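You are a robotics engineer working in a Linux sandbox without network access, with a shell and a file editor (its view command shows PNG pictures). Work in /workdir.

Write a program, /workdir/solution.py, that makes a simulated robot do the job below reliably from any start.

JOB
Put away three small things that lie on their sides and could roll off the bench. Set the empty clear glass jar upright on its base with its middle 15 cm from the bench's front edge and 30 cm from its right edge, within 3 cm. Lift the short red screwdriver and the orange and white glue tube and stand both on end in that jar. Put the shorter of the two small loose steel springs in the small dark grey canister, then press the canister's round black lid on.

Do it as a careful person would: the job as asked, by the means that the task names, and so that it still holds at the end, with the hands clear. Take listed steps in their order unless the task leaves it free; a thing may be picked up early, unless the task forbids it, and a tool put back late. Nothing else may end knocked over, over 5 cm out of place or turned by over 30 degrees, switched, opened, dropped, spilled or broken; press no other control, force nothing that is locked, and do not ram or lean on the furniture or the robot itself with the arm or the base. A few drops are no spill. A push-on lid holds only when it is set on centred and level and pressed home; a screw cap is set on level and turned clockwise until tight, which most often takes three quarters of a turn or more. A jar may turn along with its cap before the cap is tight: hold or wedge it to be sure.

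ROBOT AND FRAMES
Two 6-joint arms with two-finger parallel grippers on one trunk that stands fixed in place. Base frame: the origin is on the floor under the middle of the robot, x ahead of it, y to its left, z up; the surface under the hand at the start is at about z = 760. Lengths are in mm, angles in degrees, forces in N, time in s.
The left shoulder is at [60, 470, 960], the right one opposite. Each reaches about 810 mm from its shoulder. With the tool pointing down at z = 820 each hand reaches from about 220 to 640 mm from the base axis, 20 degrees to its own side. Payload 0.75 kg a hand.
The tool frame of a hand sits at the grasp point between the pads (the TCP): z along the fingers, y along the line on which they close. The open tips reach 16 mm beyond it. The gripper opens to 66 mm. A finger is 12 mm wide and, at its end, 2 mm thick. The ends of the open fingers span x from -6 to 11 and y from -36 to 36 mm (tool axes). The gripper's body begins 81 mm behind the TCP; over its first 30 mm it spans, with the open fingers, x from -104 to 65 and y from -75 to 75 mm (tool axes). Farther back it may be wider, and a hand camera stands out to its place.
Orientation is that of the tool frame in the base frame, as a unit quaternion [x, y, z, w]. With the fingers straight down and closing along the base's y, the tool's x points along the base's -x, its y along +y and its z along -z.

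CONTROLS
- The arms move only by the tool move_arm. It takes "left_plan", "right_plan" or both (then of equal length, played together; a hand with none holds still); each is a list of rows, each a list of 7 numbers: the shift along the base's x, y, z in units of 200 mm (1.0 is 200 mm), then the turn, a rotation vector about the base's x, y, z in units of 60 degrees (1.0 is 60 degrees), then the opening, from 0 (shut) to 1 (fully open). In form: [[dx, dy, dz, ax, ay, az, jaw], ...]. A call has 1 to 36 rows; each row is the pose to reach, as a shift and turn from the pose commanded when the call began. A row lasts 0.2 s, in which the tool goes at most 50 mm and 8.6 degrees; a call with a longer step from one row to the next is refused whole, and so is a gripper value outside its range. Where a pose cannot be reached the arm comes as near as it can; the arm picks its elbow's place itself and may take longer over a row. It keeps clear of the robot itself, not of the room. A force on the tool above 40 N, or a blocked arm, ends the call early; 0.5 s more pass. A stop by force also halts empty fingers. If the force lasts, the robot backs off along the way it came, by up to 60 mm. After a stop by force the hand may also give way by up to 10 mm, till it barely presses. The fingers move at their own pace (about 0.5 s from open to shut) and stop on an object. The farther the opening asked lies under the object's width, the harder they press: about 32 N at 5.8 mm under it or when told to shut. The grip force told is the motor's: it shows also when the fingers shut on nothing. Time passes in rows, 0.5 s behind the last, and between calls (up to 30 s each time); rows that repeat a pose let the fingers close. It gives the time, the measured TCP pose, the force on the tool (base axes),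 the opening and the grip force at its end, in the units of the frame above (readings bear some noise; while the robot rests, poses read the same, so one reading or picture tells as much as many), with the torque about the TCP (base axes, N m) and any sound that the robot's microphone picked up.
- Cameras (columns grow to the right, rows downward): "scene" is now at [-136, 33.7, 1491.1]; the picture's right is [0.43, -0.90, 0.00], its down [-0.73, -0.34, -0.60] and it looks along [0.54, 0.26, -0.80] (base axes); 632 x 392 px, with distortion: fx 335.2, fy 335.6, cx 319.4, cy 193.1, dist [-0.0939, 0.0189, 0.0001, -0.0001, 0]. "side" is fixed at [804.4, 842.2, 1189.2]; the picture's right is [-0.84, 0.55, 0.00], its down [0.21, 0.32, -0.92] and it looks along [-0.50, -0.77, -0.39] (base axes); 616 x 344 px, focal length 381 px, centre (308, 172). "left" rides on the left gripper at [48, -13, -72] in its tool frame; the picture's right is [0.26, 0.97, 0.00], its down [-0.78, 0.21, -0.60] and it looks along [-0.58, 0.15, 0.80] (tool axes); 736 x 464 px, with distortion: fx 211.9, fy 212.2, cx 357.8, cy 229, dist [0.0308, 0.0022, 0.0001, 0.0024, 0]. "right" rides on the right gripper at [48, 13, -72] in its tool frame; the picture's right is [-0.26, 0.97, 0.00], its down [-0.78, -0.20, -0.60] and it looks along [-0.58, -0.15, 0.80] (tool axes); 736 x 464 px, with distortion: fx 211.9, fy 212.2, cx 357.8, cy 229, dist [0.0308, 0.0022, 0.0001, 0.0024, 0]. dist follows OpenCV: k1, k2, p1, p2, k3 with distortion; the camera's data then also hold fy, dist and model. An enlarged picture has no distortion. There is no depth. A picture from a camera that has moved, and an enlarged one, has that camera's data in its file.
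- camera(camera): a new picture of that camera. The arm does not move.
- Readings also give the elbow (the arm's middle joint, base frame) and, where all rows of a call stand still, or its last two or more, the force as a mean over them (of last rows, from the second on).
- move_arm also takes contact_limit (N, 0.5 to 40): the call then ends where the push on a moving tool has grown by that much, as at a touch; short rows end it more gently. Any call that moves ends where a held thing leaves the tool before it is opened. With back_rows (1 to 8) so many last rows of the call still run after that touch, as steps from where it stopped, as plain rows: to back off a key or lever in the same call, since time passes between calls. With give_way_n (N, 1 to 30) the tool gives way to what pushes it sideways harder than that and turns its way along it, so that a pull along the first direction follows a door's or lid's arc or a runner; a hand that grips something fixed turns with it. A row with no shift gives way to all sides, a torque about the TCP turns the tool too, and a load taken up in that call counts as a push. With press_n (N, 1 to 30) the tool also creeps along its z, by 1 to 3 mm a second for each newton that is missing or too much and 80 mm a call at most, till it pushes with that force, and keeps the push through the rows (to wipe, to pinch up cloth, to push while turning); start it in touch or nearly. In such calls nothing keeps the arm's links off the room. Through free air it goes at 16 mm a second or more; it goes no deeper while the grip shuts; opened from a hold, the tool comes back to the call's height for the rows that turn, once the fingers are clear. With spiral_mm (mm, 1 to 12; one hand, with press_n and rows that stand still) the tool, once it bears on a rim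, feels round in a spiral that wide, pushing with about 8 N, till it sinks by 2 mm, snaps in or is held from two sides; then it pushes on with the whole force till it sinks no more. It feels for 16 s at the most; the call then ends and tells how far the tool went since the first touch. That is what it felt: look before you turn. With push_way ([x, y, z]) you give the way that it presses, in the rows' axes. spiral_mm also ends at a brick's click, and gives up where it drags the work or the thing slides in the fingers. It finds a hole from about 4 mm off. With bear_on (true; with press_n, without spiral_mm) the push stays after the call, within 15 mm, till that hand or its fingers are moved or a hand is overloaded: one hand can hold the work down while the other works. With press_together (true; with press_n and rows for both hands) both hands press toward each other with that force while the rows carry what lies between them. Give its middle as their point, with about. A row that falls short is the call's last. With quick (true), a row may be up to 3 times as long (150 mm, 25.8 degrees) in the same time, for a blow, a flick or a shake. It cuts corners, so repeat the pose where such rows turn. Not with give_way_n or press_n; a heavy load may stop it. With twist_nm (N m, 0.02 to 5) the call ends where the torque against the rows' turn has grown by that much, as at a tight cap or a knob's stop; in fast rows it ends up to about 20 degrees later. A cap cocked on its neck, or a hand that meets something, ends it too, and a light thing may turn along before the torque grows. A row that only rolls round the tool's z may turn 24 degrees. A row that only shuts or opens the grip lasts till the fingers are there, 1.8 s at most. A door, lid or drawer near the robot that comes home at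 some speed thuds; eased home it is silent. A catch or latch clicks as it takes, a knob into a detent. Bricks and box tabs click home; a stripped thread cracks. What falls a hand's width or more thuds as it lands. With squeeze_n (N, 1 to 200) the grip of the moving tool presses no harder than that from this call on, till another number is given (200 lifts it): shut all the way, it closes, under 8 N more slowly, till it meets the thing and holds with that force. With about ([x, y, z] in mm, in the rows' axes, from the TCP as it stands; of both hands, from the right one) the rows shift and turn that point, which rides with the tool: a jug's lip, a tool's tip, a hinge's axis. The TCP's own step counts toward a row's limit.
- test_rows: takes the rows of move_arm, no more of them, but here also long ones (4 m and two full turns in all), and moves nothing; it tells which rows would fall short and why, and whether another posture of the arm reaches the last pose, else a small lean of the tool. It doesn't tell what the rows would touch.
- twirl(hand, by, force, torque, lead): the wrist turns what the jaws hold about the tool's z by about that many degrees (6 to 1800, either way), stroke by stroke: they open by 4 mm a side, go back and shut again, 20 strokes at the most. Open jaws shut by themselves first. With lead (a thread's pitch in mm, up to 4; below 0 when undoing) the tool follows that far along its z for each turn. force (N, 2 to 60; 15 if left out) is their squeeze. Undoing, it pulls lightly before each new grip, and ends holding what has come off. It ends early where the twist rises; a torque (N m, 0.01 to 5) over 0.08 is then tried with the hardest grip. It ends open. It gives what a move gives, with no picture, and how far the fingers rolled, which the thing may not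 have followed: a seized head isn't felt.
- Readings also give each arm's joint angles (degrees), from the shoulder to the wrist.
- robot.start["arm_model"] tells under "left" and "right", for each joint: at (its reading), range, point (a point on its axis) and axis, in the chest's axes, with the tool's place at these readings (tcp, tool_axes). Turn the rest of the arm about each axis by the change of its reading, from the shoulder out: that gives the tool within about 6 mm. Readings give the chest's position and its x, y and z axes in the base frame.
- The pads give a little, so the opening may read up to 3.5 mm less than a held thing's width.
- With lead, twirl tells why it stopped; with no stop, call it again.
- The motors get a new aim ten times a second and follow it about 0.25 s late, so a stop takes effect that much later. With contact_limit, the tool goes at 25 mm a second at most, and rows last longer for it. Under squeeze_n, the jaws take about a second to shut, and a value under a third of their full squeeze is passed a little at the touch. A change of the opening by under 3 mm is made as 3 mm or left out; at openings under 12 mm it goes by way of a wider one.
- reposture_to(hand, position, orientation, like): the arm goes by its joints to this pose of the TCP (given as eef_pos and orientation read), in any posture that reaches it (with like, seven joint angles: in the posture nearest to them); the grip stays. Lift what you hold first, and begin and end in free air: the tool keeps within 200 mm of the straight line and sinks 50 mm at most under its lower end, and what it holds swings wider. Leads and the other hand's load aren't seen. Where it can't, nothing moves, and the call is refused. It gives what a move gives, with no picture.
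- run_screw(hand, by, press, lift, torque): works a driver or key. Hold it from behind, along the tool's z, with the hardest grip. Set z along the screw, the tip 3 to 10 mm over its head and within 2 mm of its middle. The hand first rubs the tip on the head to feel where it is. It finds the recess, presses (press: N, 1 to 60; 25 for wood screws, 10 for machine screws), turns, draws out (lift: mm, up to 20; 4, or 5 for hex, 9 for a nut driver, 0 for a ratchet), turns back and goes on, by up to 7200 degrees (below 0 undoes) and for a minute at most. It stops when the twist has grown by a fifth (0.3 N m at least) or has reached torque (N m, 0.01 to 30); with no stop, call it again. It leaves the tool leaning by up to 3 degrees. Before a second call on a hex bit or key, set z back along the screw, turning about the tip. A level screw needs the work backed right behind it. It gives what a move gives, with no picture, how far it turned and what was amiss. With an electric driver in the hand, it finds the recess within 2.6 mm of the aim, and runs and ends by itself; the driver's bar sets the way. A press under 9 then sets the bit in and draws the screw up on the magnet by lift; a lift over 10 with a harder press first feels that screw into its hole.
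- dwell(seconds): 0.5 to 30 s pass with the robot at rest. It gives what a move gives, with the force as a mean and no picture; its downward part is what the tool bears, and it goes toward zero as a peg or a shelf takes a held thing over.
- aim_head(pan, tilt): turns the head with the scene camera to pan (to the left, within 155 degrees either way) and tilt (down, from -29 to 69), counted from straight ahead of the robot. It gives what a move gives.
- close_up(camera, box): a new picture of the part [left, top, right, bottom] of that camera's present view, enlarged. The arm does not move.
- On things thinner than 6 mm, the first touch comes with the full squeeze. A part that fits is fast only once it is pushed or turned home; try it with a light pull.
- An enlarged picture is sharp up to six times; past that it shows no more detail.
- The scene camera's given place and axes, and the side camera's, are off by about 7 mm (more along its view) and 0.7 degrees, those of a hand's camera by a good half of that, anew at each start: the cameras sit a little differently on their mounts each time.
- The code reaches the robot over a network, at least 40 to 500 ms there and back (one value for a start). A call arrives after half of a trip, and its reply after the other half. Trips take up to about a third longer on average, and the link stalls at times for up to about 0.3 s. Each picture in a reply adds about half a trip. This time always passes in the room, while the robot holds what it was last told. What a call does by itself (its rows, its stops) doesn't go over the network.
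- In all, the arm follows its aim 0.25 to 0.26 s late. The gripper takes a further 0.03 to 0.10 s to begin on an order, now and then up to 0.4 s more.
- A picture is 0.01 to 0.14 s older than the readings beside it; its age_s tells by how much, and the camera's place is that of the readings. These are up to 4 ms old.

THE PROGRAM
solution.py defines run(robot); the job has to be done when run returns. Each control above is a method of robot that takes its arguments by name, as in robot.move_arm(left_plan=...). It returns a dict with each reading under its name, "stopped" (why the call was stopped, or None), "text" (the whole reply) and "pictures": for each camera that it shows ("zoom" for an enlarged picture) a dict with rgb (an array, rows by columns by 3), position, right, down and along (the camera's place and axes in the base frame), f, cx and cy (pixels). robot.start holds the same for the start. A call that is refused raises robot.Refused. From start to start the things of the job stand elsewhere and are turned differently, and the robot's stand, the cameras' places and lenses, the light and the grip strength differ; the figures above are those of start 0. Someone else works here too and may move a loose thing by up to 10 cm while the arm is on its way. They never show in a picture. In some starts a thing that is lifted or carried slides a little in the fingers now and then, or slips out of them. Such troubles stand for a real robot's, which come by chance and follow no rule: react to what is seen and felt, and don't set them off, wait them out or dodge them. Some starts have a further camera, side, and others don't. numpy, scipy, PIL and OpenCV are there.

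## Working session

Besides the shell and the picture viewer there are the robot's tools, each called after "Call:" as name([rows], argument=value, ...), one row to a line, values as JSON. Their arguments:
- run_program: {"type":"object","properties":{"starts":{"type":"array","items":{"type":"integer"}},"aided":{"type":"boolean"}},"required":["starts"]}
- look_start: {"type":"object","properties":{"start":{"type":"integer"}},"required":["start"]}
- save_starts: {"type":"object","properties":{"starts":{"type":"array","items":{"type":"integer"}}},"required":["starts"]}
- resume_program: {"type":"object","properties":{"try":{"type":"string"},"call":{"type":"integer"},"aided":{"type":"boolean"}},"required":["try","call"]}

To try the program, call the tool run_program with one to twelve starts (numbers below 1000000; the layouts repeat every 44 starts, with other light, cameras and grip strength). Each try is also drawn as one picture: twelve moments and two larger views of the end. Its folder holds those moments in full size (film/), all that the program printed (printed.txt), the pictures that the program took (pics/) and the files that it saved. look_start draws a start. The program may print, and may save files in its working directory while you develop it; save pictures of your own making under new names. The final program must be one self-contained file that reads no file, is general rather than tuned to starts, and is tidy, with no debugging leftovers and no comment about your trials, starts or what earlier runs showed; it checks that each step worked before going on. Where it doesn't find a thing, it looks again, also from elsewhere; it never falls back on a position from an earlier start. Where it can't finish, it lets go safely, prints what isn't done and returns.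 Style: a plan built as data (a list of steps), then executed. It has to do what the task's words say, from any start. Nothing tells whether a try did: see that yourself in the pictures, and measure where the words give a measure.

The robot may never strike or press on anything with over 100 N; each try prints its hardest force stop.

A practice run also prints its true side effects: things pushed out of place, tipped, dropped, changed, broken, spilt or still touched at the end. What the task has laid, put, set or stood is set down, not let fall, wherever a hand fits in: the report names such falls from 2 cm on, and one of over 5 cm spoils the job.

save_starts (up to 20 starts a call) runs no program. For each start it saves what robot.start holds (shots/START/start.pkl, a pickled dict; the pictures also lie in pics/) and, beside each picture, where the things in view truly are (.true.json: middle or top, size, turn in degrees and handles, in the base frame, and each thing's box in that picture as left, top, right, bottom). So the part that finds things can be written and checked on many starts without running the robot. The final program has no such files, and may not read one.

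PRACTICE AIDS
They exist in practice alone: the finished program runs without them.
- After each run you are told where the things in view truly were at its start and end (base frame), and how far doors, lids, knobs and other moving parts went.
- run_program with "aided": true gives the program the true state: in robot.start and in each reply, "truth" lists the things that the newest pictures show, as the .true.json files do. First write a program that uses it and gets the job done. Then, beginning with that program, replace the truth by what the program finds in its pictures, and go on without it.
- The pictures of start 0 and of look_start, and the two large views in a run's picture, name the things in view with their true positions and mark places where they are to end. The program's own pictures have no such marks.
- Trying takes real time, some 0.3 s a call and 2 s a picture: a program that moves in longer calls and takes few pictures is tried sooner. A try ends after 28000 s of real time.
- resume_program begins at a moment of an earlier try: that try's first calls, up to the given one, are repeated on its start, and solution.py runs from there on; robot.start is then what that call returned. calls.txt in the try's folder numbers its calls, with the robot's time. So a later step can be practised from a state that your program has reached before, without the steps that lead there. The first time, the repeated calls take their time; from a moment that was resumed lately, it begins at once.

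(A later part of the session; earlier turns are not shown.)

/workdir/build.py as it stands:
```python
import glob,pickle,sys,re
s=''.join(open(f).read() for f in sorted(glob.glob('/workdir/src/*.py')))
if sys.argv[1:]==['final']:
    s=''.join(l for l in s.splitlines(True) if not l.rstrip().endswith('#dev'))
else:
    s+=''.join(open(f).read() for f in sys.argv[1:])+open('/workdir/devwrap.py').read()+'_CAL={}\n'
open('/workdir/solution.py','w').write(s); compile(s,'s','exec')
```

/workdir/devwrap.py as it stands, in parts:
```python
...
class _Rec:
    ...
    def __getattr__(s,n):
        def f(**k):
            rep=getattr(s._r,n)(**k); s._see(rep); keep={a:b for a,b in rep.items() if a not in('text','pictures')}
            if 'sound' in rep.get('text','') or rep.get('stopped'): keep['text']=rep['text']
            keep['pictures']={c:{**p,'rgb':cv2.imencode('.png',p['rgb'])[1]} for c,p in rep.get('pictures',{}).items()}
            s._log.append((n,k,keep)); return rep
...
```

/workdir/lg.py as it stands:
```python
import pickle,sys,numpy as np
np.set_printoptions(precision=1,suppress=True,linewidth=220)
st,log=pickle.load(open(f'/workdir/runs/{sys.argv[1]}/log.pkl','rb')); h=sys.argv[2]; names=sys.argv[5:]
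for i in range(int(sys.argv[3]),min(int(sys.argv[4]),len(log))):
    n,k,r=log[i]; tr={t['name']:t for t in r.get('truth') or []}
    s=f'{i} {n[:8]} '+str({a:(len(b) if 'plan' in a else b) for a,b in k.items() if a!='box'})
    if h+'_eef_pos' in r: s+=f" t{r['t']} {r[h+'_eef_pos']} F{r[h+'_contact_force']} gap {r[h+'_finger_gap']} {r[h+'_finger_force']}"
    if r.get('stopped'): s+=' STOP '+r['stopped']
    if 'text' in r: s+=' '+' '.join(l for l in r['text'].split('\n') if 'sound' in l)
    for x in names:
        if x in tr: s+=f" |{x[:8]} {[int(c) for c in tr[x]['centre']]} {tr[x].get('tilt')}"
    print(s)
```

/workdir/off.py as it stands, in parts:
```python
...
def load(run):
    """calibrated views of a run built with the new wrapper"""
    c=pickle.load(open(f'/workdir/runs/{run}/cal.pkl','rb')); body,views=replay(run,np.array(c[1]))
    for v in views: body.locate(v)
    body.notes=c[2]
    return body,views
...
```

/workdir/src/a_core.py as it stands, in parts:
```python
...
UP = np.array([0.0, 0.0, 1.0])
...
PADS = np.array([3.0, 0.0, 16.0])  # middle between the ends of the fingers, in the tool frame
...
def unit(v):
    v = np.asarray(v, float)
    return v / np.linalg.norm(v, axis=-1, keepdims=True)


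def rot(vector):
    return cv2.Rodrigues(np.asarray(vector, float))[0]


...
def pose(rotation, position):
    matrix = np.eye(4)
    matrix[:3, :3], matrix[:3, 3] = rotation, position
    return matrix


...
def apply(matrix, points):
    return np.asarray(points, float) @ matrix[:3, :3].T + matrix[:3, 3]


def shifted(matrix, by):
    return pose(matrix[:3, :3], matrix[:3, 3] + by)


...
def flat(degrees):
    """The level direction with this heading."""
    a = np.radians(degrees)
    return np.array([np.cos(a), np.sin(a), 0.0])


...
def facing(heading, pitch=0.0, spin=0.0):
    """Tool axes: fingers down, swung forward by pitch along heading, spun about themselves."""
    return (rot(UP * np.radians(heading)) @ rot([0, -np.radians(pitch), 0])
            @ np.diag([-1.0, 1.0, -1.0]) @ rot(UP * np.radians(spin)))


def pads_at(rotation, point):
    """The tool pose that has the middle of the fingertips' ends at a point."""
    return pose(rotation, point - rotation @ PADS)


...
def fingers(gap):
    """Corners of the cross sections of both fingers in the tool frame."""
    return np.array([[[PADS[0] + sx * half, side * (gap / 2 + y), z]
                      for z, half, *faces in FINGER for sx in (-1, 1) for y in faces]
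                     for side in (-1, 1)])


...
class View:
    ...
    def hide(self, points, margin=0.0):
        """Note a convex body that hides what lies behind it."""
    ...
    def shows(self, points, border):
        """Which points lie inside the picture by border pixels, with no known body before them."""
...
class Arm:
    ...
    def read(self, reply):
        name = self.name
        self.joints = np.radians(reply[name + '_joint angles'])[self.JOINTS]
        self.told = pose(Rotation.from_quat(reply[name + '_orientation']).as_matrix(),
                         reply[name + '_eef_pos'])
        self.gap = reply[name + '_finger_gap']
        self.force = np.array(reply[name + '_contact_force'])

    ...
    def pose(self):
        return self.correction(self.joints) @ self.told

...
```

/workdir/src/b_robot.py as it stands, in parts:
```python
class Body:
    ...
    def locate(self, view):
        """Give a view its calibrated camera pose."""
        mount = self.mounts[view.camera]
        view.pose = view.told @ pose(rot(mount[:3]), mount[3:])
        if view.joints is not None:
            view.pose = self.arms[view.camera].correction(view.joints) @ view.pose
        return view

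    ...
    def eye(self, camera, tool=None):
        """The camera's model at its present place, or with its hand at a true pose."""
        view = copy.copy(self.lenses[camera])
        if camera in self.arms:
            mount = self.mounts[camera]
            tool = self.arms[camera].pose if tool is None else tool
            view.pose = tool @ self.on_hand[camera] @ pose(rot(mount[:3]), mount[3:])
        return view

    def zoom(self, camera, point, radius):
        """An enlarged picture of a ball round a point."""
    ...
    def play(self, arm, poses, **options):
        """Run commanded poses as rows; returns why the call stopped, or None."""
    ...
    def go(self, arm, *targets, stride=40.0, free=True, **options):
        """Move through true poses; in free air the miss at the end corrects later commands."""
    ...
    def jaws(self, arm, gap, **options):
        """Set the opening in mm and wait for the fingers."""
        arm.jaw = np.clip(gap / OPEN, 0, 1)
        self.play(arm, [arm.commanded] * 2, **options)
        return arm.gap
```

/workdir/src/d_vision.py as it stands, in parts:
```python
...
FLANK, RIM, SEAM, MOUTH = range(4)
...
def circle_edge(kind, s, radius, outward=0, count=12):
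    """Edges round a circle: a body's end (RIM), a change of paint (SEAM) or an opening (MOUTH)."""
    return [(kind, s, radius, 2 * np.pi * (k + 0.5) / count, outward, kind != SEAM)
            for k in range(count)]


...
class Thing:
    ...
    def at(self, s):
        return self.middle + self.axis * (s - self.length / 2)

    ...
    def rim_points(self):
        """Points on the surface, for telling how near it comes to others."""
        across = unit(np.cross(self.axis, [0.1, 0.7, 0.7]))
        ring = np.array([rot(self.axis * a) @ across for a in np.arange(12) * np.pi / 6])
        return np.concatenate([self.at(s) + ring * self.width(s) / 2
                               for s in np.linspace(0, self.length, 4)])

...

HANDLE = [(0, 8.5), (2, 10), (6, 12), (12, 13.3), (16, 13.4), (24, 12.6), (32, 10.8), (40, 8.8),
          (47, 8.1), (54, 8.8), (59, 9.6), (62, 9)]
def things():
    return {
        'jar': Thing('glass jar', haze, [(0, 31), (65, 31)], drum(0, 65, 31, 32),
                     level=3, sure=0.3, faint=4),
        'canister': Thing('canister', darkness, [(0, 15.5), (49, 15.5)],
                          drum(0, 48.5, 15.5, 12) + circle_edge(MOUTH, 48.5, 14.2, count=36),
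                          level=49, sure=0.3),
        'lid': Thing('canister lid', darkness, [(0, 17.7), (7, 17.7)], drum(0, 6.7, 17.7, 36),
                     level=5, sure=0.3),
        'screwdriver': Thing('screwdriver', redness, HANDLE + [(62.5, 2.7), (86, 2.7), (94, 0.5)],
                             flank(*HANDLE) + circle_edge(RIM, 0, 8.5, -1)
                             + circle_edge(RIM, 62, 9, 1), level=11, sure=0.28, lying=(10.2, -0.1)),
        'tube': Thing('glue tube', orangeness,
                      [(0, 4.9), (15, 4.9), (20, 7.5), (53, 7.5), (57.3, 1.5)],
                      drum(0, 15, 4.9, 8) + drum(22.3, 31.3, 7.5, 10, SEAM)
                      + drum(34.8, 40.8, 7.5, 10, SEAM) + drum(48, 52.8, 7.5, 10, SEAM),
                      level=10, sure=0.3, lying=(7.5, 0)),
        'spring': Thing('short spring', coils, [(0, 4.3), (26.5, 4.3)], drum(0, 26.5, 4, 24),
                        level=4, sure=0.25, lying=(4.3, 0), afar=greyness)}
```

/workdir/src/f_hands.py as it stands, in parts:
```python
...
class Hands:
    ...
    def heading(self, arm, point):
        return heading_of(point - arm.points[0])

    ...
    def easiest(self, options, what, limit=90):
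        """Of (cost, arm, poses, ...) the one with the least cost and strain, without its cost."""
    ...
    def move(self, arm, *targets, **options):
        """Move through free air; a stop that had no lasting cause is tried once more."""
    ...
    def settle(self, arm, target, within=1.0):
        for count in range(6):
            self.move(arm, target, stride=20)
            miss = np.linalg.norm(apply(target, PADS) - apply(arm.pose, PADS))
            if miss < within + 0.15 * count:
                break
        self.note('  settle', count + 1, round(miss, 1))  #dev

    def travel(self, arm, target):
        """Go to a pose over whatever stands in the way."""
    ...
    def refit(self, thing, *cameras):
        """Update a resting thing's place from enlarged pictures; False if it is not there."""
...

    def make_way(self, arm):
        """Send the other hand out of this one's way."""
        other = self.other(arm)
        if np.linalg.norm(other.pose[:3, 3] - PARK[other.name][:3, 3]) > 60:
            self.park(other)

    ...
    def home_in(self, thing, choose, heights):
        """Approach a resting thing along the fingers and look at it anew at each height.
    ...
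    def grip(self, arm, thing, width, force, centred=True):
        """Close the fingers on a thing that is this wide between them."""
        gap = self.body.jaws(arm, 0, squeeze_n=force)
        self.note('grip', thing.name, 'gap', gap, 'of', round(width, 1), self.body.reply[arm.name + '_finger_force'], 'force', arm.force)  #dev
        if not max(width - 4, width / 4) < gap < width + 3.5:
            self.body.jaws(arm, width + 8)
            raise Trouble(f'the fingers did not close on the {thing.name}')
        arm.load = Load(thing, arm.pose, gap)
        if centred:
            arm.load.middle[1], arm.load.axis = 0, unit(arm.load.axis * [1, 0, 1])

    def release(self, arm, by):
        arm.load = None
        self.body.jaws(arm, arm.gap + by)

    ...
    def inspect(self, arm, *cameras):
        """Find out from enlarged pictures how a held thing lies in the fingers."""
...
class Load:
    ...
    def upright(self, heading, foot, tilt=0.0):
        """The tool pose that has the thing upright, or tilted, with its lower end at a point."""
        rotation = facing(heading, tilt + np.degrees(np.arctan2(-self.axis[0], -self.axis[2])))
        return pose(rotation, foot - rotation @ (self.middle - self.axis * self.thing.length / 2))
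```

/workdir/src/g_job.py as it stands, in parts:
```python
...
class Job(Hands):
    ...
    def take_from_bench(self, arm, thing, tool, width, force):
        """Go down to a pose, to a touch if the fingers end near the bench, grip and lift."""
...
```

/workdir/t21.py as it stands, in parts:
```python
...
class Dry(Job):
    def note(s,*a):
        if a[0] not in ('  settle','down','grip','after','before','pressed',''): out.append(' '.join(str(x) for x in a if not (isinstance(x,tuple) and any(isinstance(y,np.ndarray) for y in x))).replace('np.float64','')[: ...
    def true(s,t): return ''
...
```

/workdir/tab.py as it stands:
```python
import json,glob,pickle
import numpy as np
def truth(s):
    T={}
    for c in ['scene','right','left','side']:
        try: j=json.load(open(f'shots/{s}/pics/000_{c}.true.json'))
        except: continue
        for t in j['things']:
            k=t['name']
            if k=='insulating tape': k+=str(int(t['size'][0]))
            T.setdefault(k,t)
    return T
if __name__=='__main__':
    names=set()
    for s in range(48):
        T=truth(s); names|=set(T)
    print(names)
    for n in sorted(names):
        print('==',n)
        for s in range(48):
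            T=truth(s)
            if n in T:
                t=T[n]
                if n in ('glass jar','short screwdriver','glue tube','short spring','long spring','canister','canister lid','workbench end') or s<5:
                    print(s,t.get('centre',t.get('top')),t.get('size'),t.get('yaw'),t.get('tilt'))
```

```bash
cd /workdir && export OMP_NUM_THREADS=1 && python3 - <<'E'
p='src/d_vision.py'; s=open(p).read()
s=s.replace("HANDLE = [(0, 8.5), (2, 10),","HANDLE = [(0, 7), (2, 9.6),").replace("circle_edge(RIM, 0, 8.5, -1)","circle_edge(RIM, 0, 7, -1)").replace("level=11, sure=0.28","level=11, sure=0.22")
open(p,'w').write(s)
p='src/f_hands.py'; s=open(p).read()
s=s.replace("""        gap = self.body.jaws(arm, 0, squeeze_n=force)
""","""        for _ in range(3):
            gap = self.body.jaws(arm, 0, squeeze_n=force)
            if not self.body.reply['stopped']:
                break
""")
s=s.replace('''    def make_way(self, arm):''','''    def vantage(self, arm, thing, tool, height):
        """A pose that much over another from which the hand's camera sees all of a thing."""
        ahead, options = -unit(tool[:3, 0] * [1, 1, 0]), []
        for shift in range(-90, 61, 10):
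            place = shifted(tool, UP * height + ahead * shift)
            view = self.body.eye(arm.name, place)
            for points in [*fingers(arm.gap), *([arm.load.points()] if arm.load else [])]:
                view.hide(apply(place, points), 3.0)
            hidden = 1 - view.shows(thing.rim_points(), 12).mean()
            options.append((60 * hidden + abs(shift) / 15, arm, [place], shift))
        return self.easiest(options, f'look at the {thing.name}', np.inf)[1][0]

    def make_way(self, arm):''')
open(p,'w').write(s)
p='src/b_robot.py'; s=open(p).read()
s=s.replace("""        view = copy.copy(self.lenses[camera])
""","""        view = copy.copy(self.lenses[camera])
        view.free, view.blockers = np.full_like(view.free, 255), []
""")
open(p,'w').write(s)
E
cat > exp6.py <<'E'

def _lid(self):
    lid, canister = self.things['lid'], self.things['canister']
    self.locate(lid, canister)
    def holding(place, heading, pitch):
        a=np.radians(pitch)
        return pads_at(facing(heading, pitch), place + UP * (0.5 + 5.5 * np.sin(a)) + flat(heading)*5.5*np.cos(a)*min(pitch/25,1))
    def choose():
        options = [(pitch / 3 + abs(turn) / 10 + abs(last) / 10, arm,
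                    [holding(place, self.heading(arm, place) + by, pitch)
                     for place, by in ((lid.at(0), turn), (canister.at(45), last))], pitch, last)
                   for arm, pitch, turn, last in itertools.product(
                       self.arms, range(0, 36, 5), (0, -30, 30, -60, 60), (0, -30, 30))]
        arm, (tool, _), _, self.turn = self.easiest(options, 'bring the lid to the canister')
        self.body.jaws(arm, 50)
        return arm, tool
    arm, tool = self.home_in(lid, choose, (80, 30))
    self.settle(arm, shifted(tool, UP * 10), 0.9)
    self.take_from_bench(arm, lid, tool, 2 * lid.radius, 200)
    self.inspect(arm, arm.name)
    onto = lambda: arm.load.upright(self.heading(arm, canister.middle) + self.turn, canister.at(49))
    self.travel(arm, self.vantage(arm, canister, onto(), 25))
    self.refit(canister, arm.name)
    self.inspect(arm, arm.name, 'scene')
    def state(tag):
        self.body.zoom(arm.name, canister.at(49), 35); self.body.zoom('scene', canister.at(49), 35)
        self.note(tag, 'tool', (apply(arm.pose,PADS)-apply(tool,PADS))@pose(rot(UP*np.radians(hd)),[0,0,0])[:3,:3], 'F', arm.force, 'gap', arm.gap, 'lid', self.true(lid), 'can', self.true(canister), self.body.reply.get('stopped'))
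    hd=self.heading(arm, canister.middle) + self.turn
    tool=onto()
    mode=int(abs(self.body.robot.start['pictures']['scene']['f'])*10)%3
    self.note('mode',mode)
    self.settle(arm, shifted(tool, UP * 10), 1.5)
    self.settle(arm, shifted(tool, UP * 3), 0.5)
    state('before')
    for dz in (0,-2,-4,-6):
        self.body.go(arm, shifted(tool, UP*dz), stride=2, free=False); r=self.body.reply
        self.note('  down',dz,(apply(arm.pose,PADS)-apply(tool,PADS))@rot(UP*np.radians(hd)),arm.force,[l for l in r['text'].split('\n') if 'sound' in l or 'mean' in l and arm.name in l])
    state('down')
    self.body.play(arm, [arm.commanded] * 15, press_n=15, push_way=[0, 0, -1], **({'spiral_mm':4} if mode else {}))
    self.note([l for l in self.body.reply['text'].split('\n') if not l.startswith(('left_','right_','chest','head'))])
    state('pressed')
    self.release(arm, 12)
    self.move(arm, shifted(arm.pose, UP * 40), stride=15)
    state('after')
PLAN=[PLAN[0],('lid',_lid)]
E
python3 build.py exp6.py
```

```text
(no output)
```

Call:
run_program(starts=[0,7,24,36,4,11], aided=true)

```text
start 0: the program ran to its end; ended at 192 s after 107 calls; force stops 0; side effects: none; picture: runs/017_start0/film.png
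truly, at the start (base frame, mm): glass jar middle [390.0, -63.0, 792.0], turned 9.0 degrees; workbench end top [300.0, 0.0, 760.0], turned -90.0 degrees; short screwdriver middle [582.0, 403.0, 770.0], turned -99.0 degrees; glue tube middle [585.0, 439.0, 767.0], turned 23.0 degrees; short spring middle [586.0, 304.0, 764.0], turned -69.0 degrees; canister middle [239.0, -21.0, 784.0], turned 135.0 degrees; soldering iron middle [409.0, 295.0, 837.0], turned 28.0 degrees; canister lid middle [320.0, -110.0, 763.0], turned -90.0 degrees; handle rest middle [289.0, 230.0, 808.0], turned -152.0 degrees; lid middle [542.0, -59.0, 824.0], turned -155.0 degrees; slip-joint pliers middle [405.0, 272.0, 768.0], turned -155.0 degrees; slip-joint pliers handle middle [395.0, 246.0, 768.0], turned to 0.0 degrees (shut 0.0, open 28.0); insulating tape middle [393.0, 408.0, 786.0], turned -90.0 degrees; flux jar middle [542.0, -59.0, 794.0], turned -155.0 degrees; cloth tape middle [479.0, 146.0, 784.0], turned -90.0 degrees; insulating tape middle [402.0, 395.0, 768.0], turned -90.0 degrees
truly, at the end (base frame, mm): glass jar middle [390.0, -63.0, 792.0], turned 9.0 degrees; workbench end top [300.0, 0.0, 760.0], turned -90.0 degrees; short screwdriver middle [582.0, 403.0, 770.0], turned -99.0 degrees; glue tube middle [585.0, 439.0, 767.0], turned 23.0 degrees; short spring middle [586.0, 304.0, 764.0], turned -69.0 degrees; canister middle [239.0, -21.0, 784.0], turned 134.0 degrees; canister lid middle [239.0, -21.0, 809.0], turned -76.0 degrees; handle rest middle [289.0, 230.0, 808.0], turned -152.0 degrees; insulating tape middle [393.0, 408.0, 786.0], turned -90.0 degrees; cloth tape middle [479.0, 146.0, 784.0], turned -90.0 degrees; lid middle [542.0, -59.0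, 824.0], turned -155.0 degrees; soldering iron middle [409.0, 295.0, 837.0], turned 28.0 degrees; flux jar middle [542.0, -59.0, 794.0], turned -155.0 degrees; guitar string middle [351.0, 609.0, 767.0]; slip-joint pliers handle middle [395.0, 246.0, 768.0], turned to 0.0 degrees (shut 0.0, open 28.0); insulating tape middle [402.0, 395.0, 768.0], turned -90.0 degrees
truly, parts that move: slip-joint pliers handle turns from 0 (shut) to 28 (open) degrees: 0 at the start, 0 to 0 on the way, 0 at the end; long-nose pliers handle turns from 0 (shut) to 28 (open) degrees: -0 at the start, -0 to -0 on the way, -0 at the end; sixth tuner key turns from 0 (shut) to 360 (open) degrees: -0 at the start, -0 to -0 on the way, -0 at the end; fifth tuner key turns from 0 (shut) to 360 (open) degrees: -0 at the start, -0 to -0 on the way, -0 at the end; fourth tuner key turns from 0 (shut) to 360 (open) degrees: -0 at the start, -0 to -0 on the way, -0 at the end; third tuner key turns from 0 (shut) to 360 (open) degrees: -0 at the start, -0 to -0 on the way, -0 at the end
real s 239

start 7: the program ran to its end; ended at 204 s after 116 calls; force stops 0; side effects: none; picture: runs/017_start7/film.png
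truly, at the start (base frame, mm): glass jar middle [441.0, -4.0, 792.0], turned 172.0 degrees; workbench end top [300.0, 50.0, 760.0], turned -90.0 degrees; short screwdriver middle [582.0, 453.0, 770.0], turned -99.0 degrees; glue tube middle [585.0, 489.0, 767.0], turned 23.0 degrees; short spring middle [586.0, 354.0, 764.0], turned -69.0 degrees; canister middle [294.0, 136.0, 784.0], turned 121.0 degrees; soldering iron middle [409.0, 345.0, 837.0], turned 28.0 degrees; handle rest middle [289.0, 280.0, 808.0], turned -152.0 degrees; insulating tape middle [393.0, 458.0, 786.0], turned -90.0 degrees; slip-joint pliers middle [405.0, 322.0, 768.0], turned -155.0 degrees; slip-joint pliers handle middle [395.0, 296.0, 768.0], turned to 0.0 degrees (shut 0.0, open 28.0); insulating tape middle [402.0, 445.0, 768.0], turned -90.0 degrees; tape scrap middle [447.0, 432.0, 766.0], turned -90.0 degrees; iron stand middle [494.0, 405.0, 807.0], turned -165.0 degrees; long-nose pliers handle middle [449.0, 498.0, 766.0], turned to -0.0 degrees (shut 0.0, open 28.0); cloth tape middle [479.0, 196.0, 784.0], turned -90.0 degrees
truly, at the end (base frame, mm): glass jar middle [441.0, -4.0, 792.0], turned 172.0 degrees; workbench end top [300.0, 50.0, 760.0], turned -90.0 degrees; short screwdriver middle [582.0, 453.0, 770.0], turned -99.0 degrees; glue tube middle [585.0, 489.0, 767.0], turned 23.0 degrees; short spring middle [586.0, 354.0, 764.0], turned -69.0 degrees; canister middle [297.0, 130.0, 784.0], turned 119.0 degrees; canister lid middle [297.0, 130.0, 809.0], turned -81.0 degrees; handle rest middle [289.0, 280.0, 808.0], turned -152.0 degrees; cloth tape middle [479.0, 196.0, 784.0], turned -90.0 degrees; slip-joint pliers handle middle [395.0, 296.0,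 768.0], turned to 0.0 degrees (shut 0.0, open 28.0); soldering iron middle [409.0, 345.0, 837.0], turned 28.0 degrees; slip-joint pliers middle [405.0, 322.0, 768.0], turned -155.0 degrees; long spring middle [506.0, 267.0, 764.0], turned -55.0 degrees; drilling block middle [566.0, 81.0, 802.0], turned -152.0 degrees; lid middle [542.0, -9.0, 824.0], turned -155.0 degrees; flux jar middle [542.0, -9.0, 794.0], turned -155.0 degrees
truly, parts that move: slip-joint pliers handle turns from 0 (shut) to 28 (open) degrees: 0 at the start, 0 to 0 on the way, 0 at the end; long-nose pliers handle turns from 0 (shut) to 28 (open) degrees: -0 at the start, -0 to -0 on the way, -0 at the end; sixth tuner key turns from 0 (shut) to 360 (open) degrees: -0 at the start, -0 to -0 on the way, -0 at the end
real s 255

start 24: the program ran to its end; ended at 203 s after 115 calls; force stops 0; side effects: none; picture: runs/017_start24/film.png
truly, at the start (base frame, mm): glass jar middle [490.0, -50.0, 792.0], turned -90.0 degrees; workbench end top [350.0, 0.0, 760.0], turned -90.0 degrees; short screwdriver middle [632.0, 403.0, 770.0], turned -99.0 degrees; glue tube middle [635.0, 439.0, 767.0], turned 23.0 degrees; short spring middle [636.0, 304.0, 764.0], turned -69.0 degrees; canister middle [350.0, 121.0, 784.0], turned -13.0 degrees; canister lid middle [370.0, -110.0, 763.0], turned -90.0 degrees; soldering iron middle [459.0, 295.0, 837.0], turned 28.0 degrees; handle rest middle [339.0, 230.0, 808.0], turned -152.0 degrees; lid middle [592.0, -59.0, 824.0], turned -155.0 degrees; flux jar middle [592.0, -59.0, 794.0], turned -155.0 degrees; slip-joint pliers middle [455.0, 272.0, 768.0], turned -155.0 degrees; slip-joint pliers handle middle [445.0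, 246.0, 768.0], turned to 0.0 degrees (shut 0.0, open 28.0); cloth tape middle [529.0, 146.0, 784.0], turned -90.0 degrees; drilling block middle [616.0, 31.0, 802.0], turned -152.0 degrees; insulating tape middle [443.0, 408.0, 786.0], turned -90.0 degrees
truly, at the end (base frame, mm): glass jar middle [490.0, -50.0, 792.0], turned -90.0 degrees; workbench end top [350.0, 0.0, 760.0], turned -90.0 degrees; short screwdriver middle [632.0, 403.0, 770.0], turned -99.0 degrees; glue tube middle [635.0, 439.0, 767.0], turned 23.0 degrees; short spring middle [636.0, 304.0, 764.0], turned -69.0 degrees; canister middle [352.0, 128.0, 784.0], turned -13.0 degrees; canister lid middle [352.0, 128.0, 809.0], turned -40.0 degrees; handle rest middle [339.0, 230.0, 808.0], turned -152.0 degrees; soldering iron middle [459.0, 295.0, 837.0], turned 28.0 degrees; slip-joint pliers handle middle [445.0, 246.0, 768.0], turned to 0.0 degrees (shut 0.0, open 28.0); cloth tape middle [529.0, 146.0, 784.0], turned -90.0 degrees; slip-joint pliers middle [455.0, 272.0, 768.0], turned -155.0 degrees; long spring middle [556.0, 217.0, 764.0], turned -55.0 degrees; drilling block middle [616.0, 31.0, 802.0], turned -152.0 degrees; insulating tape middle [452.0, 395.0, 768.0], turned -90.0 degrees; insulating tape middle [443.0, 408.0, 786.0], turned -90.0 degrees
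truly, parts that move: slip-joint pliers handle turns from 0 (shut) to 28 (open) degrees: 0 at the start, 0 to 0 on the way, 0 at the end; long-nose pliers handle turns from 0 (shut) to 28 (open) degrees: -0 at the start, -0 to -0 on the way, -0 at the end; sixth tuner key turns from 0 (shut) to 360 (open) degrees: -0 at the start, -0 to -0 on the way, -0 at the end; fifth tuner key turns from 0 (shut) to 360 (open) degrees: -0 at the start, -0 to -0 on the way, -0 at the end
real s 242

start 36: the program ran to its end; ended at 242 s after 115 calls; force stops 0; side effects: none; picture: runs/017_start36/film.png
truly, at the start (base frame, mm): glass jar middle [414.0, 19.0, 792.0], turned 111.0 degrees; workbench end top [300.0, 50.0, 760.0], turned -90.0 degrees; short screwdriver middle [582.0, 453.0, 770.0], turned -99.0 degrees; glue tube middle [585.0, 489.0, 767.0], turned 23.0 degrees; short spring middle [586.0, 354.0, 764.0], turned -69.0 degrees; canister middle [375.0, -86.0, 784.0], turned -145.0 degrees; soldering iron middle [409.0, 345.0, 837.0], turned 28.0 degrees; canister lid middle [320.0, -60.0, 763.0], turned -90.0 degrees; lid middle [542.0, -9.0, 824.0], turned -155.0 degrees; handle rest middle [289.0, 280.0, 808.0], turned -152.0 degrees; slip-joint pliers middle [405.0, 322.0, 768.0], turned -155.0 degrees; slip-joint pliers handle middle [395.0, 296.0, 768.0], turned to 0.0 degrees (shut 0.0, open 28.0); flux jar middle [542.0, -9.0, 794.0], turned -155.0 degrees; insulating tape middle [393.0, 458.0, 786.0], turned -90.0 degrees; insulating tape middle [402.0, 445.0, 768.0], turned -90.0 degrees; cloth tape middle [479.0, 196.0, 784.0], turned -90.0 degrees
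truly, at the end (base frame, mm): glass jar middle [414.0, 19.0, 792.0], turned 111.0 degrees; workbench end top [300.0, 50.0, 760.0], turned -90.0 degrees; short screwdriver middle [582.0, 453.0, 770.0], turned -99.0 degrees; glue tube middle [585.0, 489.0, 767.0], turned 23.0 degrees; short spring middle [586.0, 354.0, 764.0], turned -69.0 degrees; canister middle [379.0, -93.0, 784.0], turned -145.0 degrees; canister lid middle [379.0, -93.0, 809.0], turned -86.0 degrees; lid middle [542.0, -9.0, 824.0], turned -155.0 degrees; flux jar middle [542.0, -9.0, 794.0], turned -155.0 degrees; drilling block middle [566.0, 81.0, 802.0], turned -152.0 degrees; cloth tape middle [479.0, 196.0, 784.0], turned -90.0 degrees; bag of cable middle [691.0, -61.0, 831.0], turned -90.0 degrees; handle rest middle [289.0, 280.0, 808.0], turned -152.0 degrees; long spring middle [506.0, 267.0, 764.0], turned -55.0 degrees; slip-joint pliers handle middle [395.0, 296.0, 768.0], turned to 0.0 degrees (shut 0.0, open 28.0); slip-joint pliers middle [405.0, 322.0, 768.0], turned -155.0 degrees
truly, parts that move: slip-joint pliers handle turns from 0 (shut) to 28 (open) degrees: 0 at the start, 0 to 0 on the way, 0 at the end; long-nose pliers handle turns from 0 (shut) to 28 (open) degrees: -0 at the start, -0 to -0 on the way, -0 at the end; sixth tuner key turns from 0 (shut) to 360 (open) degrees: -0 at the start, -0 to -0 on the way, -0 at the end
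real s 258

start 4: the program ran to its end; ended at 209 s after 114 calls; force stops 0; side effects: none; picture: runs/017_start4/film.png
truly, at the start (base frame, mm): glass jar middle [497.0, -36.0, 792.0], turned 7.0 degrees; workbench end top [350.0, 0.0, 760.0], turned -90.0 degrees; short screwdriver middle [632.0, 403.0, 770.0], turned -99.0 degrees; glue tube middle [635.0, 439.0, 767.0], turned 23.0 degrees; short spring middle [636.0, 304.0, 764.0], turned -69.0 degrees; canister middle [412.0, -55.0, 784.0], turned 88.0 degrees; soldering iron middle [459.0, 295.0, 837.0], turned 28.0 degrees; handle rest middle [339.0, 230.0, 808.0], turned -152.0 degrees; slip-joint pliers handle middle [445.0, 246.0, 768.0], turned to 0.0 degrees (shut 0.0, open 28.0); slip-joint pliers middle [455.0, 272.0, 768.0], turned -155.0 degrees; canister lid middle [370.0, -110.0, 763.0], turned -90.0 degrees; cloth tape middle [529.0, 146.0, 784.0], turned -90.0 degrees; insulating tape middle [443.0, 408.0, 786.0], turned -90.0 degrees; long spring middle [556.0, 217.0, 764.0], turned -55.0 degrees; insulating tape middle [452.0, 395.0, 768.0], turned -90.0 degrees; tape scrap middle [497.0, 382.0, 766.0], turned -90.0 degrees
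truly, at the end (base frame, mm): glass jar middle [497.0, -36.0, 792.0], turned 7.0 degrees; workbench end top [350.0, 0.0, 760.0], turned -90.0 degrees; short screwdriver middle [632.0, 403.0, 770.0], turned -99.0 degrees; glue tube middle [635.0, 439.0, 767.0], turned 23.0 degrees; short spring middle [636.0, 304.0, 764.0], turned -69.0 degrees; canister middle [414.0, -53.0, 784.0], turned 88.0 degrees; canister lid middle [414.0, -53.0, 809.0], turned -85.0 degrees; lid middle [592.0, -59.0, 824.0], turned -155.0 degrees; flux jar middle [592.0, -59.0, 794.0], turned -155.0 degrees; drilling block middle [616.0, 31.0, 802.0], turned -152.0 degrees; cloth tape middle [529.0, 146.0, 784.0], turned -90.0 degrees; handle rest middle [339.0, 230.0, 808.0], turned -152.0 degrees; insulating tape middle [443.0, 408.0, 786.0], turned -90.0 degrees; slip-joint pliers handle middle [445.0, 246.0, 768.0], turned to 0.0 degrees (shut 0.0, open 28.0); long spring middle [556.0, 217.0, 764.0], turned -55.0 degrees; soldering iron middle [459.0, 295.0, 837.0], turned 28.0 degrees
truly, parts that move: slip-joint pliers handle turns from 0 (shut) to 28 (open) degrees: 0 at the start, 0 to 0 on the way, 0 at the end; long-nose pliers handle turns from 0 (shut) to 28 (open) degrees: -0 at the start, -0 to -0 on the way, -0 at the end; sixth tuner key turns from 0 (shut) to 360 (open) degrees: -0 at the start, -0 to -0 on the way, -0 at the end; fifth tuner key turns from 0 (shut) to 360 (open) degrees: -0 at the start, -0 to -0 on the way, -0 at the end
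real s 258

start 11: the program ran to its end; ended at 206 s after 110 calls; force stops 0; side effects: none; picture: runs/017_start11/film.png
truly, at the start (base frame, mm): glass jar middle [390.0, 21.0, 792.0], turned -27.0 degrees; workbench end top [300.0, 50.0, 760.0], turned -90.0 degrees; short screwdriver middle [582.0, 453.0, 770.0], turned -99.0 degrees; glue tube middle [585.0, 489.0, 767.0], turned 23.0 degrees; short spring middle [586.0, 354.0, 764.0], turned -69.0 degrees; canister middle [231.0, 145.0, 784.0], turned -39.0 degrees; soldering iron middle [409.0, 345.0, 837.0], turned 28.0 degrees; canister lid middle [320.0, -60.0, 763.0], turned -90.0 degrees; handle rest middle [289.0, 280.0, 808.0], turned -152.0 degrees; slip-joint pliers middle [405.0, 322.0, 768.0], turned -155.0 degrees; slip-joint pliers handle middle [395.0, 296.0, 768.0], turned to 0.0 degrees (shut 0.0, open 28.0); insulating tape middle [393.0, 458.0, 786.0], turned -90.0 degrees; insulating tape middle [402.0, 445.0, 768.0], turned -90.0 degrees; lid middle [542.0, -9.0, 824.0], turned -155.0 degrees; tape scrap middle [447.0, 432.0, 766.0], turned -90.0 degrees; iron stand middle [494.0, 405.0, 807.0], turned -165.0 degrees
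truly, at the end (base frame, mm): glass jar middle [390.0, 21.0, 792.0], turned -27.0 degrees; workbench end top [300.0, 50.0, 760.0], turned -90.0 degrees; short screwdriver middle [582.0, 453.0, 770.0], turned -99.0 degrees; glue tube middle [585.0, 489.0, 767.0], turned 23.0 degrees; short spring middle [586.0, 354.0, 764.0], turned -69.0 degrees; canister middle [234.0, 140.0, 784.0], turned -39.0 degrees; canister lid middle [234.0, 140.0, 809.0], turned -88.0 degrees; handle rest middle [289.0, 280.0, 808.0], turned -152.0 degrees; soldering iron middle [409.0, 345.0, 837.0], turned 28.0 degrees; slip-joint pliers handle middle [395.0, 296.0, 768.0], turned to 0.0 degrees (shut 0.0, open 28.0); slip-joint pliers middle [405.0, 322.0, 768.0], turned -155.0 degrees; cloth tape middle [479.0, 196.0, 784.0], turned -90.0 degrees; long spring middle [506.0, 267.0, 764.0], turned -55.0 degrees; drilling block middle [566.0, 81.0, 802.0], turned -152.0 degrees; lid middle [542.0, -9.0, 824.0], turned -155.0 degrees; flux jar middle [542.0, -9.0, 794.0], turned -155.0 degrees
truly, parts that move: slip-joint pliers handle turns from 0 (shut) to 28 (open) degrees: 0 at the start, 0 to 0 on the way, 0 at the end; long-nose pliers handle turns from 0 (shut) to 28 (open) degrees: -0 at the start, -0 to -0 on the way, -0 at the end; sixth tuner key turns from 0 (shut) to 360 (open) degrees: -0 at the start, -0 to -0 on the way, -0 at the end; fifth tuner key turns from 0 (shut) to 360 (open) degrees: -0 at the start, -0 to -0 on the way, -0 at the end
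real s 252
```

```bash
cd /workdir && for s in 0 7 24 36 4 11; do echo "--- $s"; sed -n '/bring the lid/,$p' runs/017_start$s/notes.txt | grep -v -e 'refit canister lid' -e 'look at' | sed -e 's/^[0-9]* //' -e "s/'right_mean force: //; s/'left_mean force: //" | cut -c1-330; done
```

```text
--- 0
bring the lid to the canister cost 0.0 right (0, 0) [(36, 28), (34, 63)]
  settle 1 0.9
  settle 1 0.5
down [ 0.1 -0.  -2.4] [ -8.5 -14.5   6.2]
grip canister lid gap 34.5 of 35.4 31.9 force [-4.2 -8.4  6.3]
inspect canister lid 0.62 [-1.6  2.8  0.2] 0.0 gap 34.5 vs truth [-8.0, -0.9, -4.0] tilt 0/0
refit canister 0.57 by [-1.4 -0.4  0. ] vs truth [-7.6, -0.9, 0.5] tilt 0/0
inspect canister lid 0.64 [-1.6  0.6  0.1] -6.5 gap 34.5 vs truth [-7.2, -0.6, -5.4] tilt 6/0
mode 1
  settle 1 0.3
  settle 1 0.4
before tool [-0.1  0.1  2.7] F [-0.8 -3.3  1.7] gap 34.5 lid [238.0, -22.0, 820.0] tilt 6 can [239.0, -21.0, 784.0] tilt 0 None
  down 0 [-0.5  0.1  0.4] [-1.2 -5.3  4.6] []
  down -2 [-0.3  0.4 -1. ] [ -4.  -12.6   2.8] []
  down -4 [ 0.3  0.1 -3.3] [-3.5 -8.9  3.2] []
  down -6 [ 0.   0.3 -6.3] [ 0.1 -0.9  4.4] []
down tool [ 0.   0.3 -6.3] F [ 0.1 -0.9  4.4] gap 34.5 lid [238.0, -21.0, 812.0] tilt 7 can [238.0, -22.0, 785.0] tilt 0 None
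['t: 188.7', "right joints allow a turn about the tool's z of: [170.0, -170.0]", 'the right tool went since the first touch: [-0.2, -0.5, -1.5]', 'heard: snap', 'stopped in row 13 (right hand): it sank and bears again, or is held from two sides; the commanded pose is now the measured one']
pressed tool [ 1.8  0.2 -9.6] F [-1.7 -6.2  1.4] gap 34.5 lid [239.0, -20.0, 809.0] tilt 2 can [239.0, -20.0, 784.0] tilt 1 stopped in row 13 (right hand): it sank and bears again, or is held from two sides; the commanded pose is now the measured one
after tool [ 6.4  0.4 29. ] F [-0.5 -2.8 -9. ] gap 46.5 lid [239.0, -21.0, 809.0] tilt 0 can [239.0, -21.0, 784.0] tilt 0 None
--- 7
bring the lid to the canister cost 14.6 left (25, 0) [(24, 43), (38, 28)]
  settle 2 0.3
  settle 3 0.4
down [ 0.1 -1.6 -0.2] [-5.5 12.1  5.9]
grip canister lid gap 34.0 of 35.4 32.7 force [-4.4  9.6  4.3]
inspect canister lid 0.68 [-0.3  2.2 -0.1] 0.0 gap 34.0 vs truth [7.0, 2.2, -1.0] tilt 0/0
refit canister 0.41 by [ 0.4 -2.4  0. ] vs truth [3.9, 1.6, 0.5] tilt 0/0
inspect canister lid 0.71 [-0.9 -0.6  0.2] 0.0 gap 34.0 vs truth [5.9, 2.1, -0.1] tilt 0/1
mode 0
  settle 3 0.7
  settle 5 0.8
before tool [0.6 0.  3.5] F [ 6.4 -5.3 -5.5] gap 34.0 lid [293.0, 135.0, 817.0] tilt 0 can [294.0, 136.0, 784.0] tilt 0 None
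  down 0 [ 0.2 -0.3  0.2] [ 0.9 -3.9  5.8] []
  down -2 [ 0.1 -0.3 -1.1] [-2.9  4.   9.2] []
  down -4 [ 3.6  0.2 -0.8] [-2.6  4.   8.6] []
  down -6 [ 3.7  0.4 -1.2] [0.7 0.5 9.2] []
down tool [ 3.7  0.4 -1.2] F [0.7 0.5 9.2] gap 34.0 lid [295.0, 132.0, 812.0] tilt 0 can [296.0, 133.0, 785.0] tilt 1 None
['t: 200.9', "left joints allow a turn about the tool's z of: [180.0, -170.0]", 'heard: snap']
pressed tool [ 8.3 -0.  -6.2] F [ 0.  -2.1 21.3] gap 34.1 lid [297.0, 128.0, 808.0] tilt 2 can [297.0, 129.0, 784.0] tilt 2 None
after tool [0.4 0.2 6. ] F [  0.    1.9 -10. ] gap 46.1 lid [297.0, 130.0, 809.0] tilt 0 can [297.0, 130.0, 784.0] tilt 0 None
--- 24
bring the lid to the canister cost 28.3 right (35, 0) [(39, 43), (20, 55)]
  settle 4 1.2
  settle 5 0.8
down [0.4 0.9 0.7] [ -7.7 -11.5  12.2]
grip canister lid gap 34.6 of 35.4 20.1 force [-5.1 -8.1  7.5]
inspect canister lid 0.62 [-1.7  3.9 -0.6] 0.0 gap 34.6 vs truth [-0.1, -2.5, -0.2] tilt 0/1
refit canister 0.58 by [-0.4 -0.5  0. ] vs truth [1.6, -2.5, 0.5] tilt 0/0
inspect canister lid 0.42 [ 1.6 -1.4  0.2] 0.0 gap 34.4 vs truth [0.6, -3.0, 1.1] tilt 1/1
mode 1
  settle 1 1.1
  settle 2 0.3
before tool [-0.   0.1  2.7] F [ 8.  14.7  0.1] gap 34.4 lid [350.0, 121.0, 814.0] tilt 1 can [350.0, 121.0, 784.0] tilt 0 None
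  down 0 [-0.8  0.9 -0.5] [3.4 1.9 5.1] []
  down -2 [-0.8  0.9 -1.6] [-1.2 -4.9  5.3] []
  down -4 [-0.2  0.9 -1.8] [-3.1 -8.   7.7] []
  down -6 [ 1.2  0.8 -2. ] [1.3 3.6 7.9] []
down tool [ 1.2  0.8 -2. ] F [1.3 3.6 7.9] gap 34.4 lid [350.0, 123.0, 810.0] tilt 1 can [350.0, 122.0, 784.0] tilt 0 None
['t: 199.5', "right joints allow a turn about the tool's z of: [170.0, -180.0]", 'the right tool went since the first touch: [1.7, 3.6, -1.1]', 'heard: snap', 'stopped in row 15 (right hand): it sank and bears again, or is held from two sides; the commanded pose is now the measured one']
pressed tool [ 6.8  0.9 -3. ] F [1.  3.7 1.6] gap 34.2 lid [353.0, 128.0, 809.0] tilt 1 can [352.0, 128.0, 784.0] tilt 1 stopped in row 15 (right hand): it sank and bears again, or is held from two sides; the commanded pose is now the measured one
after tool [11.9 -1.8 38.8] F [-1.  -3.3 -8.3] gap 46.4 lid [352.0, 128.0, 809.0] tilt 0 can [352.0, 128.0, 784.0] tilt 0 None
--- 36
bring the lid to the canister cost 21.4 left (35, 0) [(27, 25), (24, 29)]
  settle 2 0.7
  settle 1 0.7
down [ 1.2 -1.4  0.6] [-6.  12.6  8.7]
grip canister lid gap 34.0 of 35.4 32.9 force [-5.1 13.8  8.1]
inspect canister lid 0.62 [-0.8  2.  -0.4] 0.0 gap 34.0 vs truth [7.6, -0.7, 0.3] tilt 0/0
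refit canister 0.45 by [ 0.1 -1.2  0. ] vs truth [8.9, 0.3, 0.5] tilt 0/0
inspect canister lid 0.67 [-0.3  0.2  1. ] 0.0 gap 34.0 vs truth [8.8, 0.2, 0.0] tilt 0/0
mode 0
  settle 4 0.7
  settle 5 0.8
before tool [ 0.3 -0.6  3.4] F [  4.9 -11.4  -7.8] gap 34.0 lid [375.0, -86.0, 816.0] tilt 0 can [375.0, -86.0, 784.0] tilt 0 None
  down 0 [0.9 1.  1.9] [-6.7 13.   3.7] []
  down -2 [ 0.7 -0.5  0.1] [-5.9  8.7  4.4] []
  down -4 [1.4 0.4 0.2] [-0.6  1.9  6.2] []
  down -6 [ 1.8  0.8 -0.2] [ 4.6 -6.   7.9] []
down tool [ 1.8  0.8 -0.2] F [ 4.6 -6.   7.9] gap 34.0 lid [376.0, -87.0, 812.0] tilt 1 can [375.0, -87.0, 784.0] tilt 2 None
['t: 236.1', "left joints allow a turn about the tool's z of: [170.0, -170.0]", 'heard: snap']
pressed tool [ 8.2  0.7 -4. ] F [-4.1  8.2 17.3] gap 34.0 lid [379.0, -93.0, 808.0] tilt 0 can [379.0, -93.0, 784.0] tilt 0 None
after tool [ -1.    1.3 -13.6] F [ 1.9 -0.9 -8.5] gap 46.0 lid [379.0, -93.0, 809.0] tilt 0 can [379.0, -93.0, 784.0] tilt 0 None
--- 4
bring the lid to the canister cost 4.1 right (10, 0) [(36, 42), (29, 54)]
  settle 1 0.7
  settle 2 0.8
down [ 0.7  0.4 -1. ] [-7.2 -9.1  6. ]
grip canister lid gap 34.5 of 35.4 32.7 force [-4.9 -6.   4.6]
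inspect canister lid 0.49 [-1.3  4.   0.7] 0.0 gap 34.2 vs truth [1.4, 0.9, -2.1] tilt 0/0
refit canister 0.4 by [-0.6 -0.1  0. ] vs truth [1.1, 1.9, 0.5] tilt 0/0
inspect canister lid 0.69 [-0.2 -0.2  0.1] 3.7 gap 34.2 vs truth [0.5, 1.0, -1.9] tilt 4/0
mode 1
  settle 2 1.4
  settle 6 1.6
before tool [0.9 0.6 4.2] F [-1.8 -0.3 -8.8] gap 34.2 lid [413.0, -53.0, 819.0] tilt 4 can [412.0, -55.0, 784.0] tilt 0 None
  down 0 [-0.6  0.2  0.3] [-2.  -2.1  2.8] []
  down -2 [ 0.6 -0.   0. ] [-12.9 -14.1   2.5] []
  down -4 [ 1.5 -0.3 -0.7] [-7.2 -9.1  3.9] []
  down -6 [ 2.1 -0.3 -1.2] [-2.8 -3.9  6.1] []
down tool [ 2.1 -0.3 -1.2] F [-2.8 -3.9  6.1] gap 34.2 lid [414.0, -53.0, 813.0] tilt 4 can [413.0, -54.0, 784.0] tilt 1 None
['t: 204.8', "right joints allow a turn about the tool's z of: [170.0, -170.0]", 'the right tool went since the first touch: [-0.3, -0.7, -3.7]', 'heard: snap', 'stopped in row 15 (right hand): it sank and bears again, or is held from two sides; the commanded pose is now the measured one']
pressed tool [ 1.9 -0.2 -6.2] F [-4.2 -3.6  1.8] gap 34.2 lid [414.0, -53.0, 808.0] tilt 1 can [414.0, -53.0, 784.0] tilt 1 stopped in row 15 (right hand): it sank and bears again, or is held from two sides; the commanded pose is now the measured one
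after tool [ 7.5 -2.7 36.9] F [ 0.  -0.9 -9. ] gap 46.2 lid [414.0, -53.0, 809.0] tilt 0 can [414.0, -53.0, 784.0] tilt 0 None
--- 11
bring the lid to the canister cost 19.7 left (20, 0) [(22, 16), (33, 37)]
  settle 1 1.4
  settle 2 0.7
down [ 0.3 -1.8  0.8] [ 1.8 -0.9 11.1]
grip canister lid gap 34.2 of 35.4 25.2 force [-2.7  4.8  8.3]
inspect canister lid 0.49 [-3.4  2.2  0.7] 0.0 gap 34.2 vs truth [1.9, -3.3, -2.5] tilt 0/0
refit canister 0.39 by [ 0.8 -0.6  0. ] vs truth [4.7, -1.6, 0.5] tilt 0/0
inspect canister lid 0.73 [ 0.2 -0.1 -0.5] 0.0 gap 34.2 vs truth [4.1, -2.2, -2.1] tilt 1/1
mode 1
  settle 1 0.6
  settle 3 0.6
before tool [-0.4  0.1  2.6] F [-3.8  8.7 -0.5] gap 34.2 lid [232.0, 146.0, 817.0] tilt 0 can [231.0, 145.0, 784.0] tilt 0 None
  down 0 [ 0.5 -0.6  1. ] [ 1.6 -2.7  6.4] []
  down -2 [ 0.1 -0.7 -1.8] [ 2.7 -2.6  6.7] []
  down -4 [-0.8 -0.9 -4.2] [-3.5  4.5  3.2] []
  down -6 [ 1.  -0.7 -4.5] [ 0.8 -2.1  8.8] []
down tool [ 1.  -0.7 -4.5] F [ 0.8 -2.1  8.8] gap 34.2 lid [231.0, 145.0, 810.0] tilt 1 can [231.0, 145.0, 784.0] tilt 0 None
['t: 202.0', "left joints allow a turn about the tool's z of: [170.0, -170.0]", 'the left tool went since the first touch: [2.1, -3.7, -0.9]', 'heard: snap', 'stopped in row 10 (left hand): it sank and bears again, or is held from two sides; the commanded pose is now the measured one']
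pressed tool [ 6.5 -0.8 -6.1] F [-1.3  1.2  0.9] gap 34.2 lid [234.0, 140.0, 809.0] tilt 1 can [234.0, 140.0, 784.0] tilt 1 stopped in row 10 (left hand): it sank and bears again, or is held from two sides; the commanded pose is now the measured one
after tool [11.2  1.2 35.5] F [ -0.9   2.3 -10.7] gap 46.1 lid [234.0, 140.0, 809.0] tilt 0 can [234.0, 140.0, 784.0] tilt 0 None
```

```bash
cd /workdir && python3 - <<'E'
import pickle
st,log=pickle.load(open('runs/017_start0/log.pkl','rb'))
for n,k,r in log:
    if 'press_n' in k: print({a:b for a,b in r.items() if a not in('pictures','truth','text') and not a.startswith(('left_','right_'))}); print(r['text'][-420:])
st,log=pickle.load(open('runs/015_start24/log.pkl','rb'))
for i,(n,k,r) in enumerate(log):
    if r.get('stopped'): print(i,r['stopped'], r['left_finger_gap'], r['right_finger_gap'])
E
sed -i "s/if 'sound' in rep.get('text','')/if 'heard' in rep.get('text','')/" devwrap.py; sed -i "s/if 'sound' in l)/if 'heard' in l)/" lg.py; cat t21.py
```

```text
{'stopped': 'stopped in row 13 (right hand): it sank and bears again, or is held from two sides; the commanded pose is now the measured one', 't': 188.7, "right joints allow a turn about the tool's z of": [170.0, -170.0], 'the right tool went since the first touch': [-0.2, -0.5, -1.5], 'chest position': [-0.2, 0.0, 960.2], 'chest axes': [[1.0, 0.0, 0.0001], [0.0, 1.0, 0.0], [-0.0001, 0.0, 1.0]], 'head pan, tilt': [14.9, 50.0], 'heard': 'snap', 'stopped in row 13 (right hand)': 'it sank and bears again, or is held from two sides; the commanded pose is now the measured one'}
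.2, -248.1, 1154.0]
right joints allow a turn about the tool's z of: [170.0, -170.0]
the right tool went since the first touch: [-0.2, -0.5, -1.5]
chest position: [-0.2, 0.0, 960.2]
chest axes: [[1.0, 0.0, 0.0001], [0.0, 1.0, 0.0], [-0.0001, 0.0, 1.0]]
head pan, tilt: [14.9, 50.0]
heard: snap
stopped in row 13 (right hand): it sank and bears again, or is held from two sides; the commanded pose is now the measured one
397 stopped in row 4 (left hand): the held thing left the tool; the commanded pose is now the measured one 0.0 10.3
# kinematic dry run: ideal robot, things where the survey saw them
exec(open('off.py').read())
from tab import truth
s=int(sys.argv[1]); body,views=load(f'014_start{s}'); V=[v for v in views if v.index<76 and (v.zoom or v.camera!='scene')]; B=Bench(V); T0=truth(s)
N={'jar':'glass jar','canister':'canister','lid':'canister lid','screwdriver':'short screwdriver','tube':'glue tube','spring':'short spring'}
sh=np.array(T0['workbench end']['top'])-[300,0,760]; B.forget(np.array(T0["canister"]["centre"]),35); B.forget(np.array(T0["glass jar"]["centre"]),49); B.forget(sh+[320,-110,760],36)
class Dry(Job):
    def note(s,*a):
        if a[0] not in ('  settle','down','grip','after','before','pressed',''): out.append(' '.join(str(x) for x in a if not (isinstance(x,tuple) and any(isinstance(y,np.ndarray) for y in x))).replace('np.float64','')[:120])
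    def true(s,t): return ''
    def refit(s,*a): return True
    def inspect(s,*a): pass
    def grip(s,arm,thing,w,f,**k): arm.gap=w; arm.load=Load(thing,arm.pose,w)
def go(arm,*targets,stride=40,**k):
    path=body.route(arm,targets,stride); arm.told,arm.joints=path[-1]
    for t,j in path:
        if arm.room(j)<10: out.append(f'!! room {arm.name} {np.degrees(j).round()}'); break
def jaws(arm,g,**k): arm.gap=g
body.call=lambda *a,**k:None; body.go=go; body.jaws=jaws; body.zoom=lambda *a:None; body.play=lambda *a,**k:None; body.reply={'text':''}
for lay in map(int,sys.argv[2:] or [s]):
    T=truth(lay); out=[]; t=time.time()
    J=Dry(Fake(body.robot.start)); J.body=body; J.arms=list(body.arms.values()); J.bench=B
    for a in J.arms: a.load=None; go(a,PARK[a.name])
    for n,hd,c in (('jar',0,None),('canister',0,None),('lid',0,[320,-110]),('screwdriver',7,[584,402]),('tube',-68,[587,441]),('spring',21,[586,304])):
        c=T[N[n]]['centre'][:2] if c is None else c+sh[:2]; m,a=J.things[n].resting(np.array([c[0]]),c[1],np.radians(hd)); J.things[n].middle,J.things[n].axis=m[0],a[0]
    try:
        for w,st,*d in PLAN[1:]: st(J,*d)
    except Trouble as e: out.append('TROUBLE '+str(e))
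    print(lay,round(time.time()-t),'s:',' | '.join(out))
```

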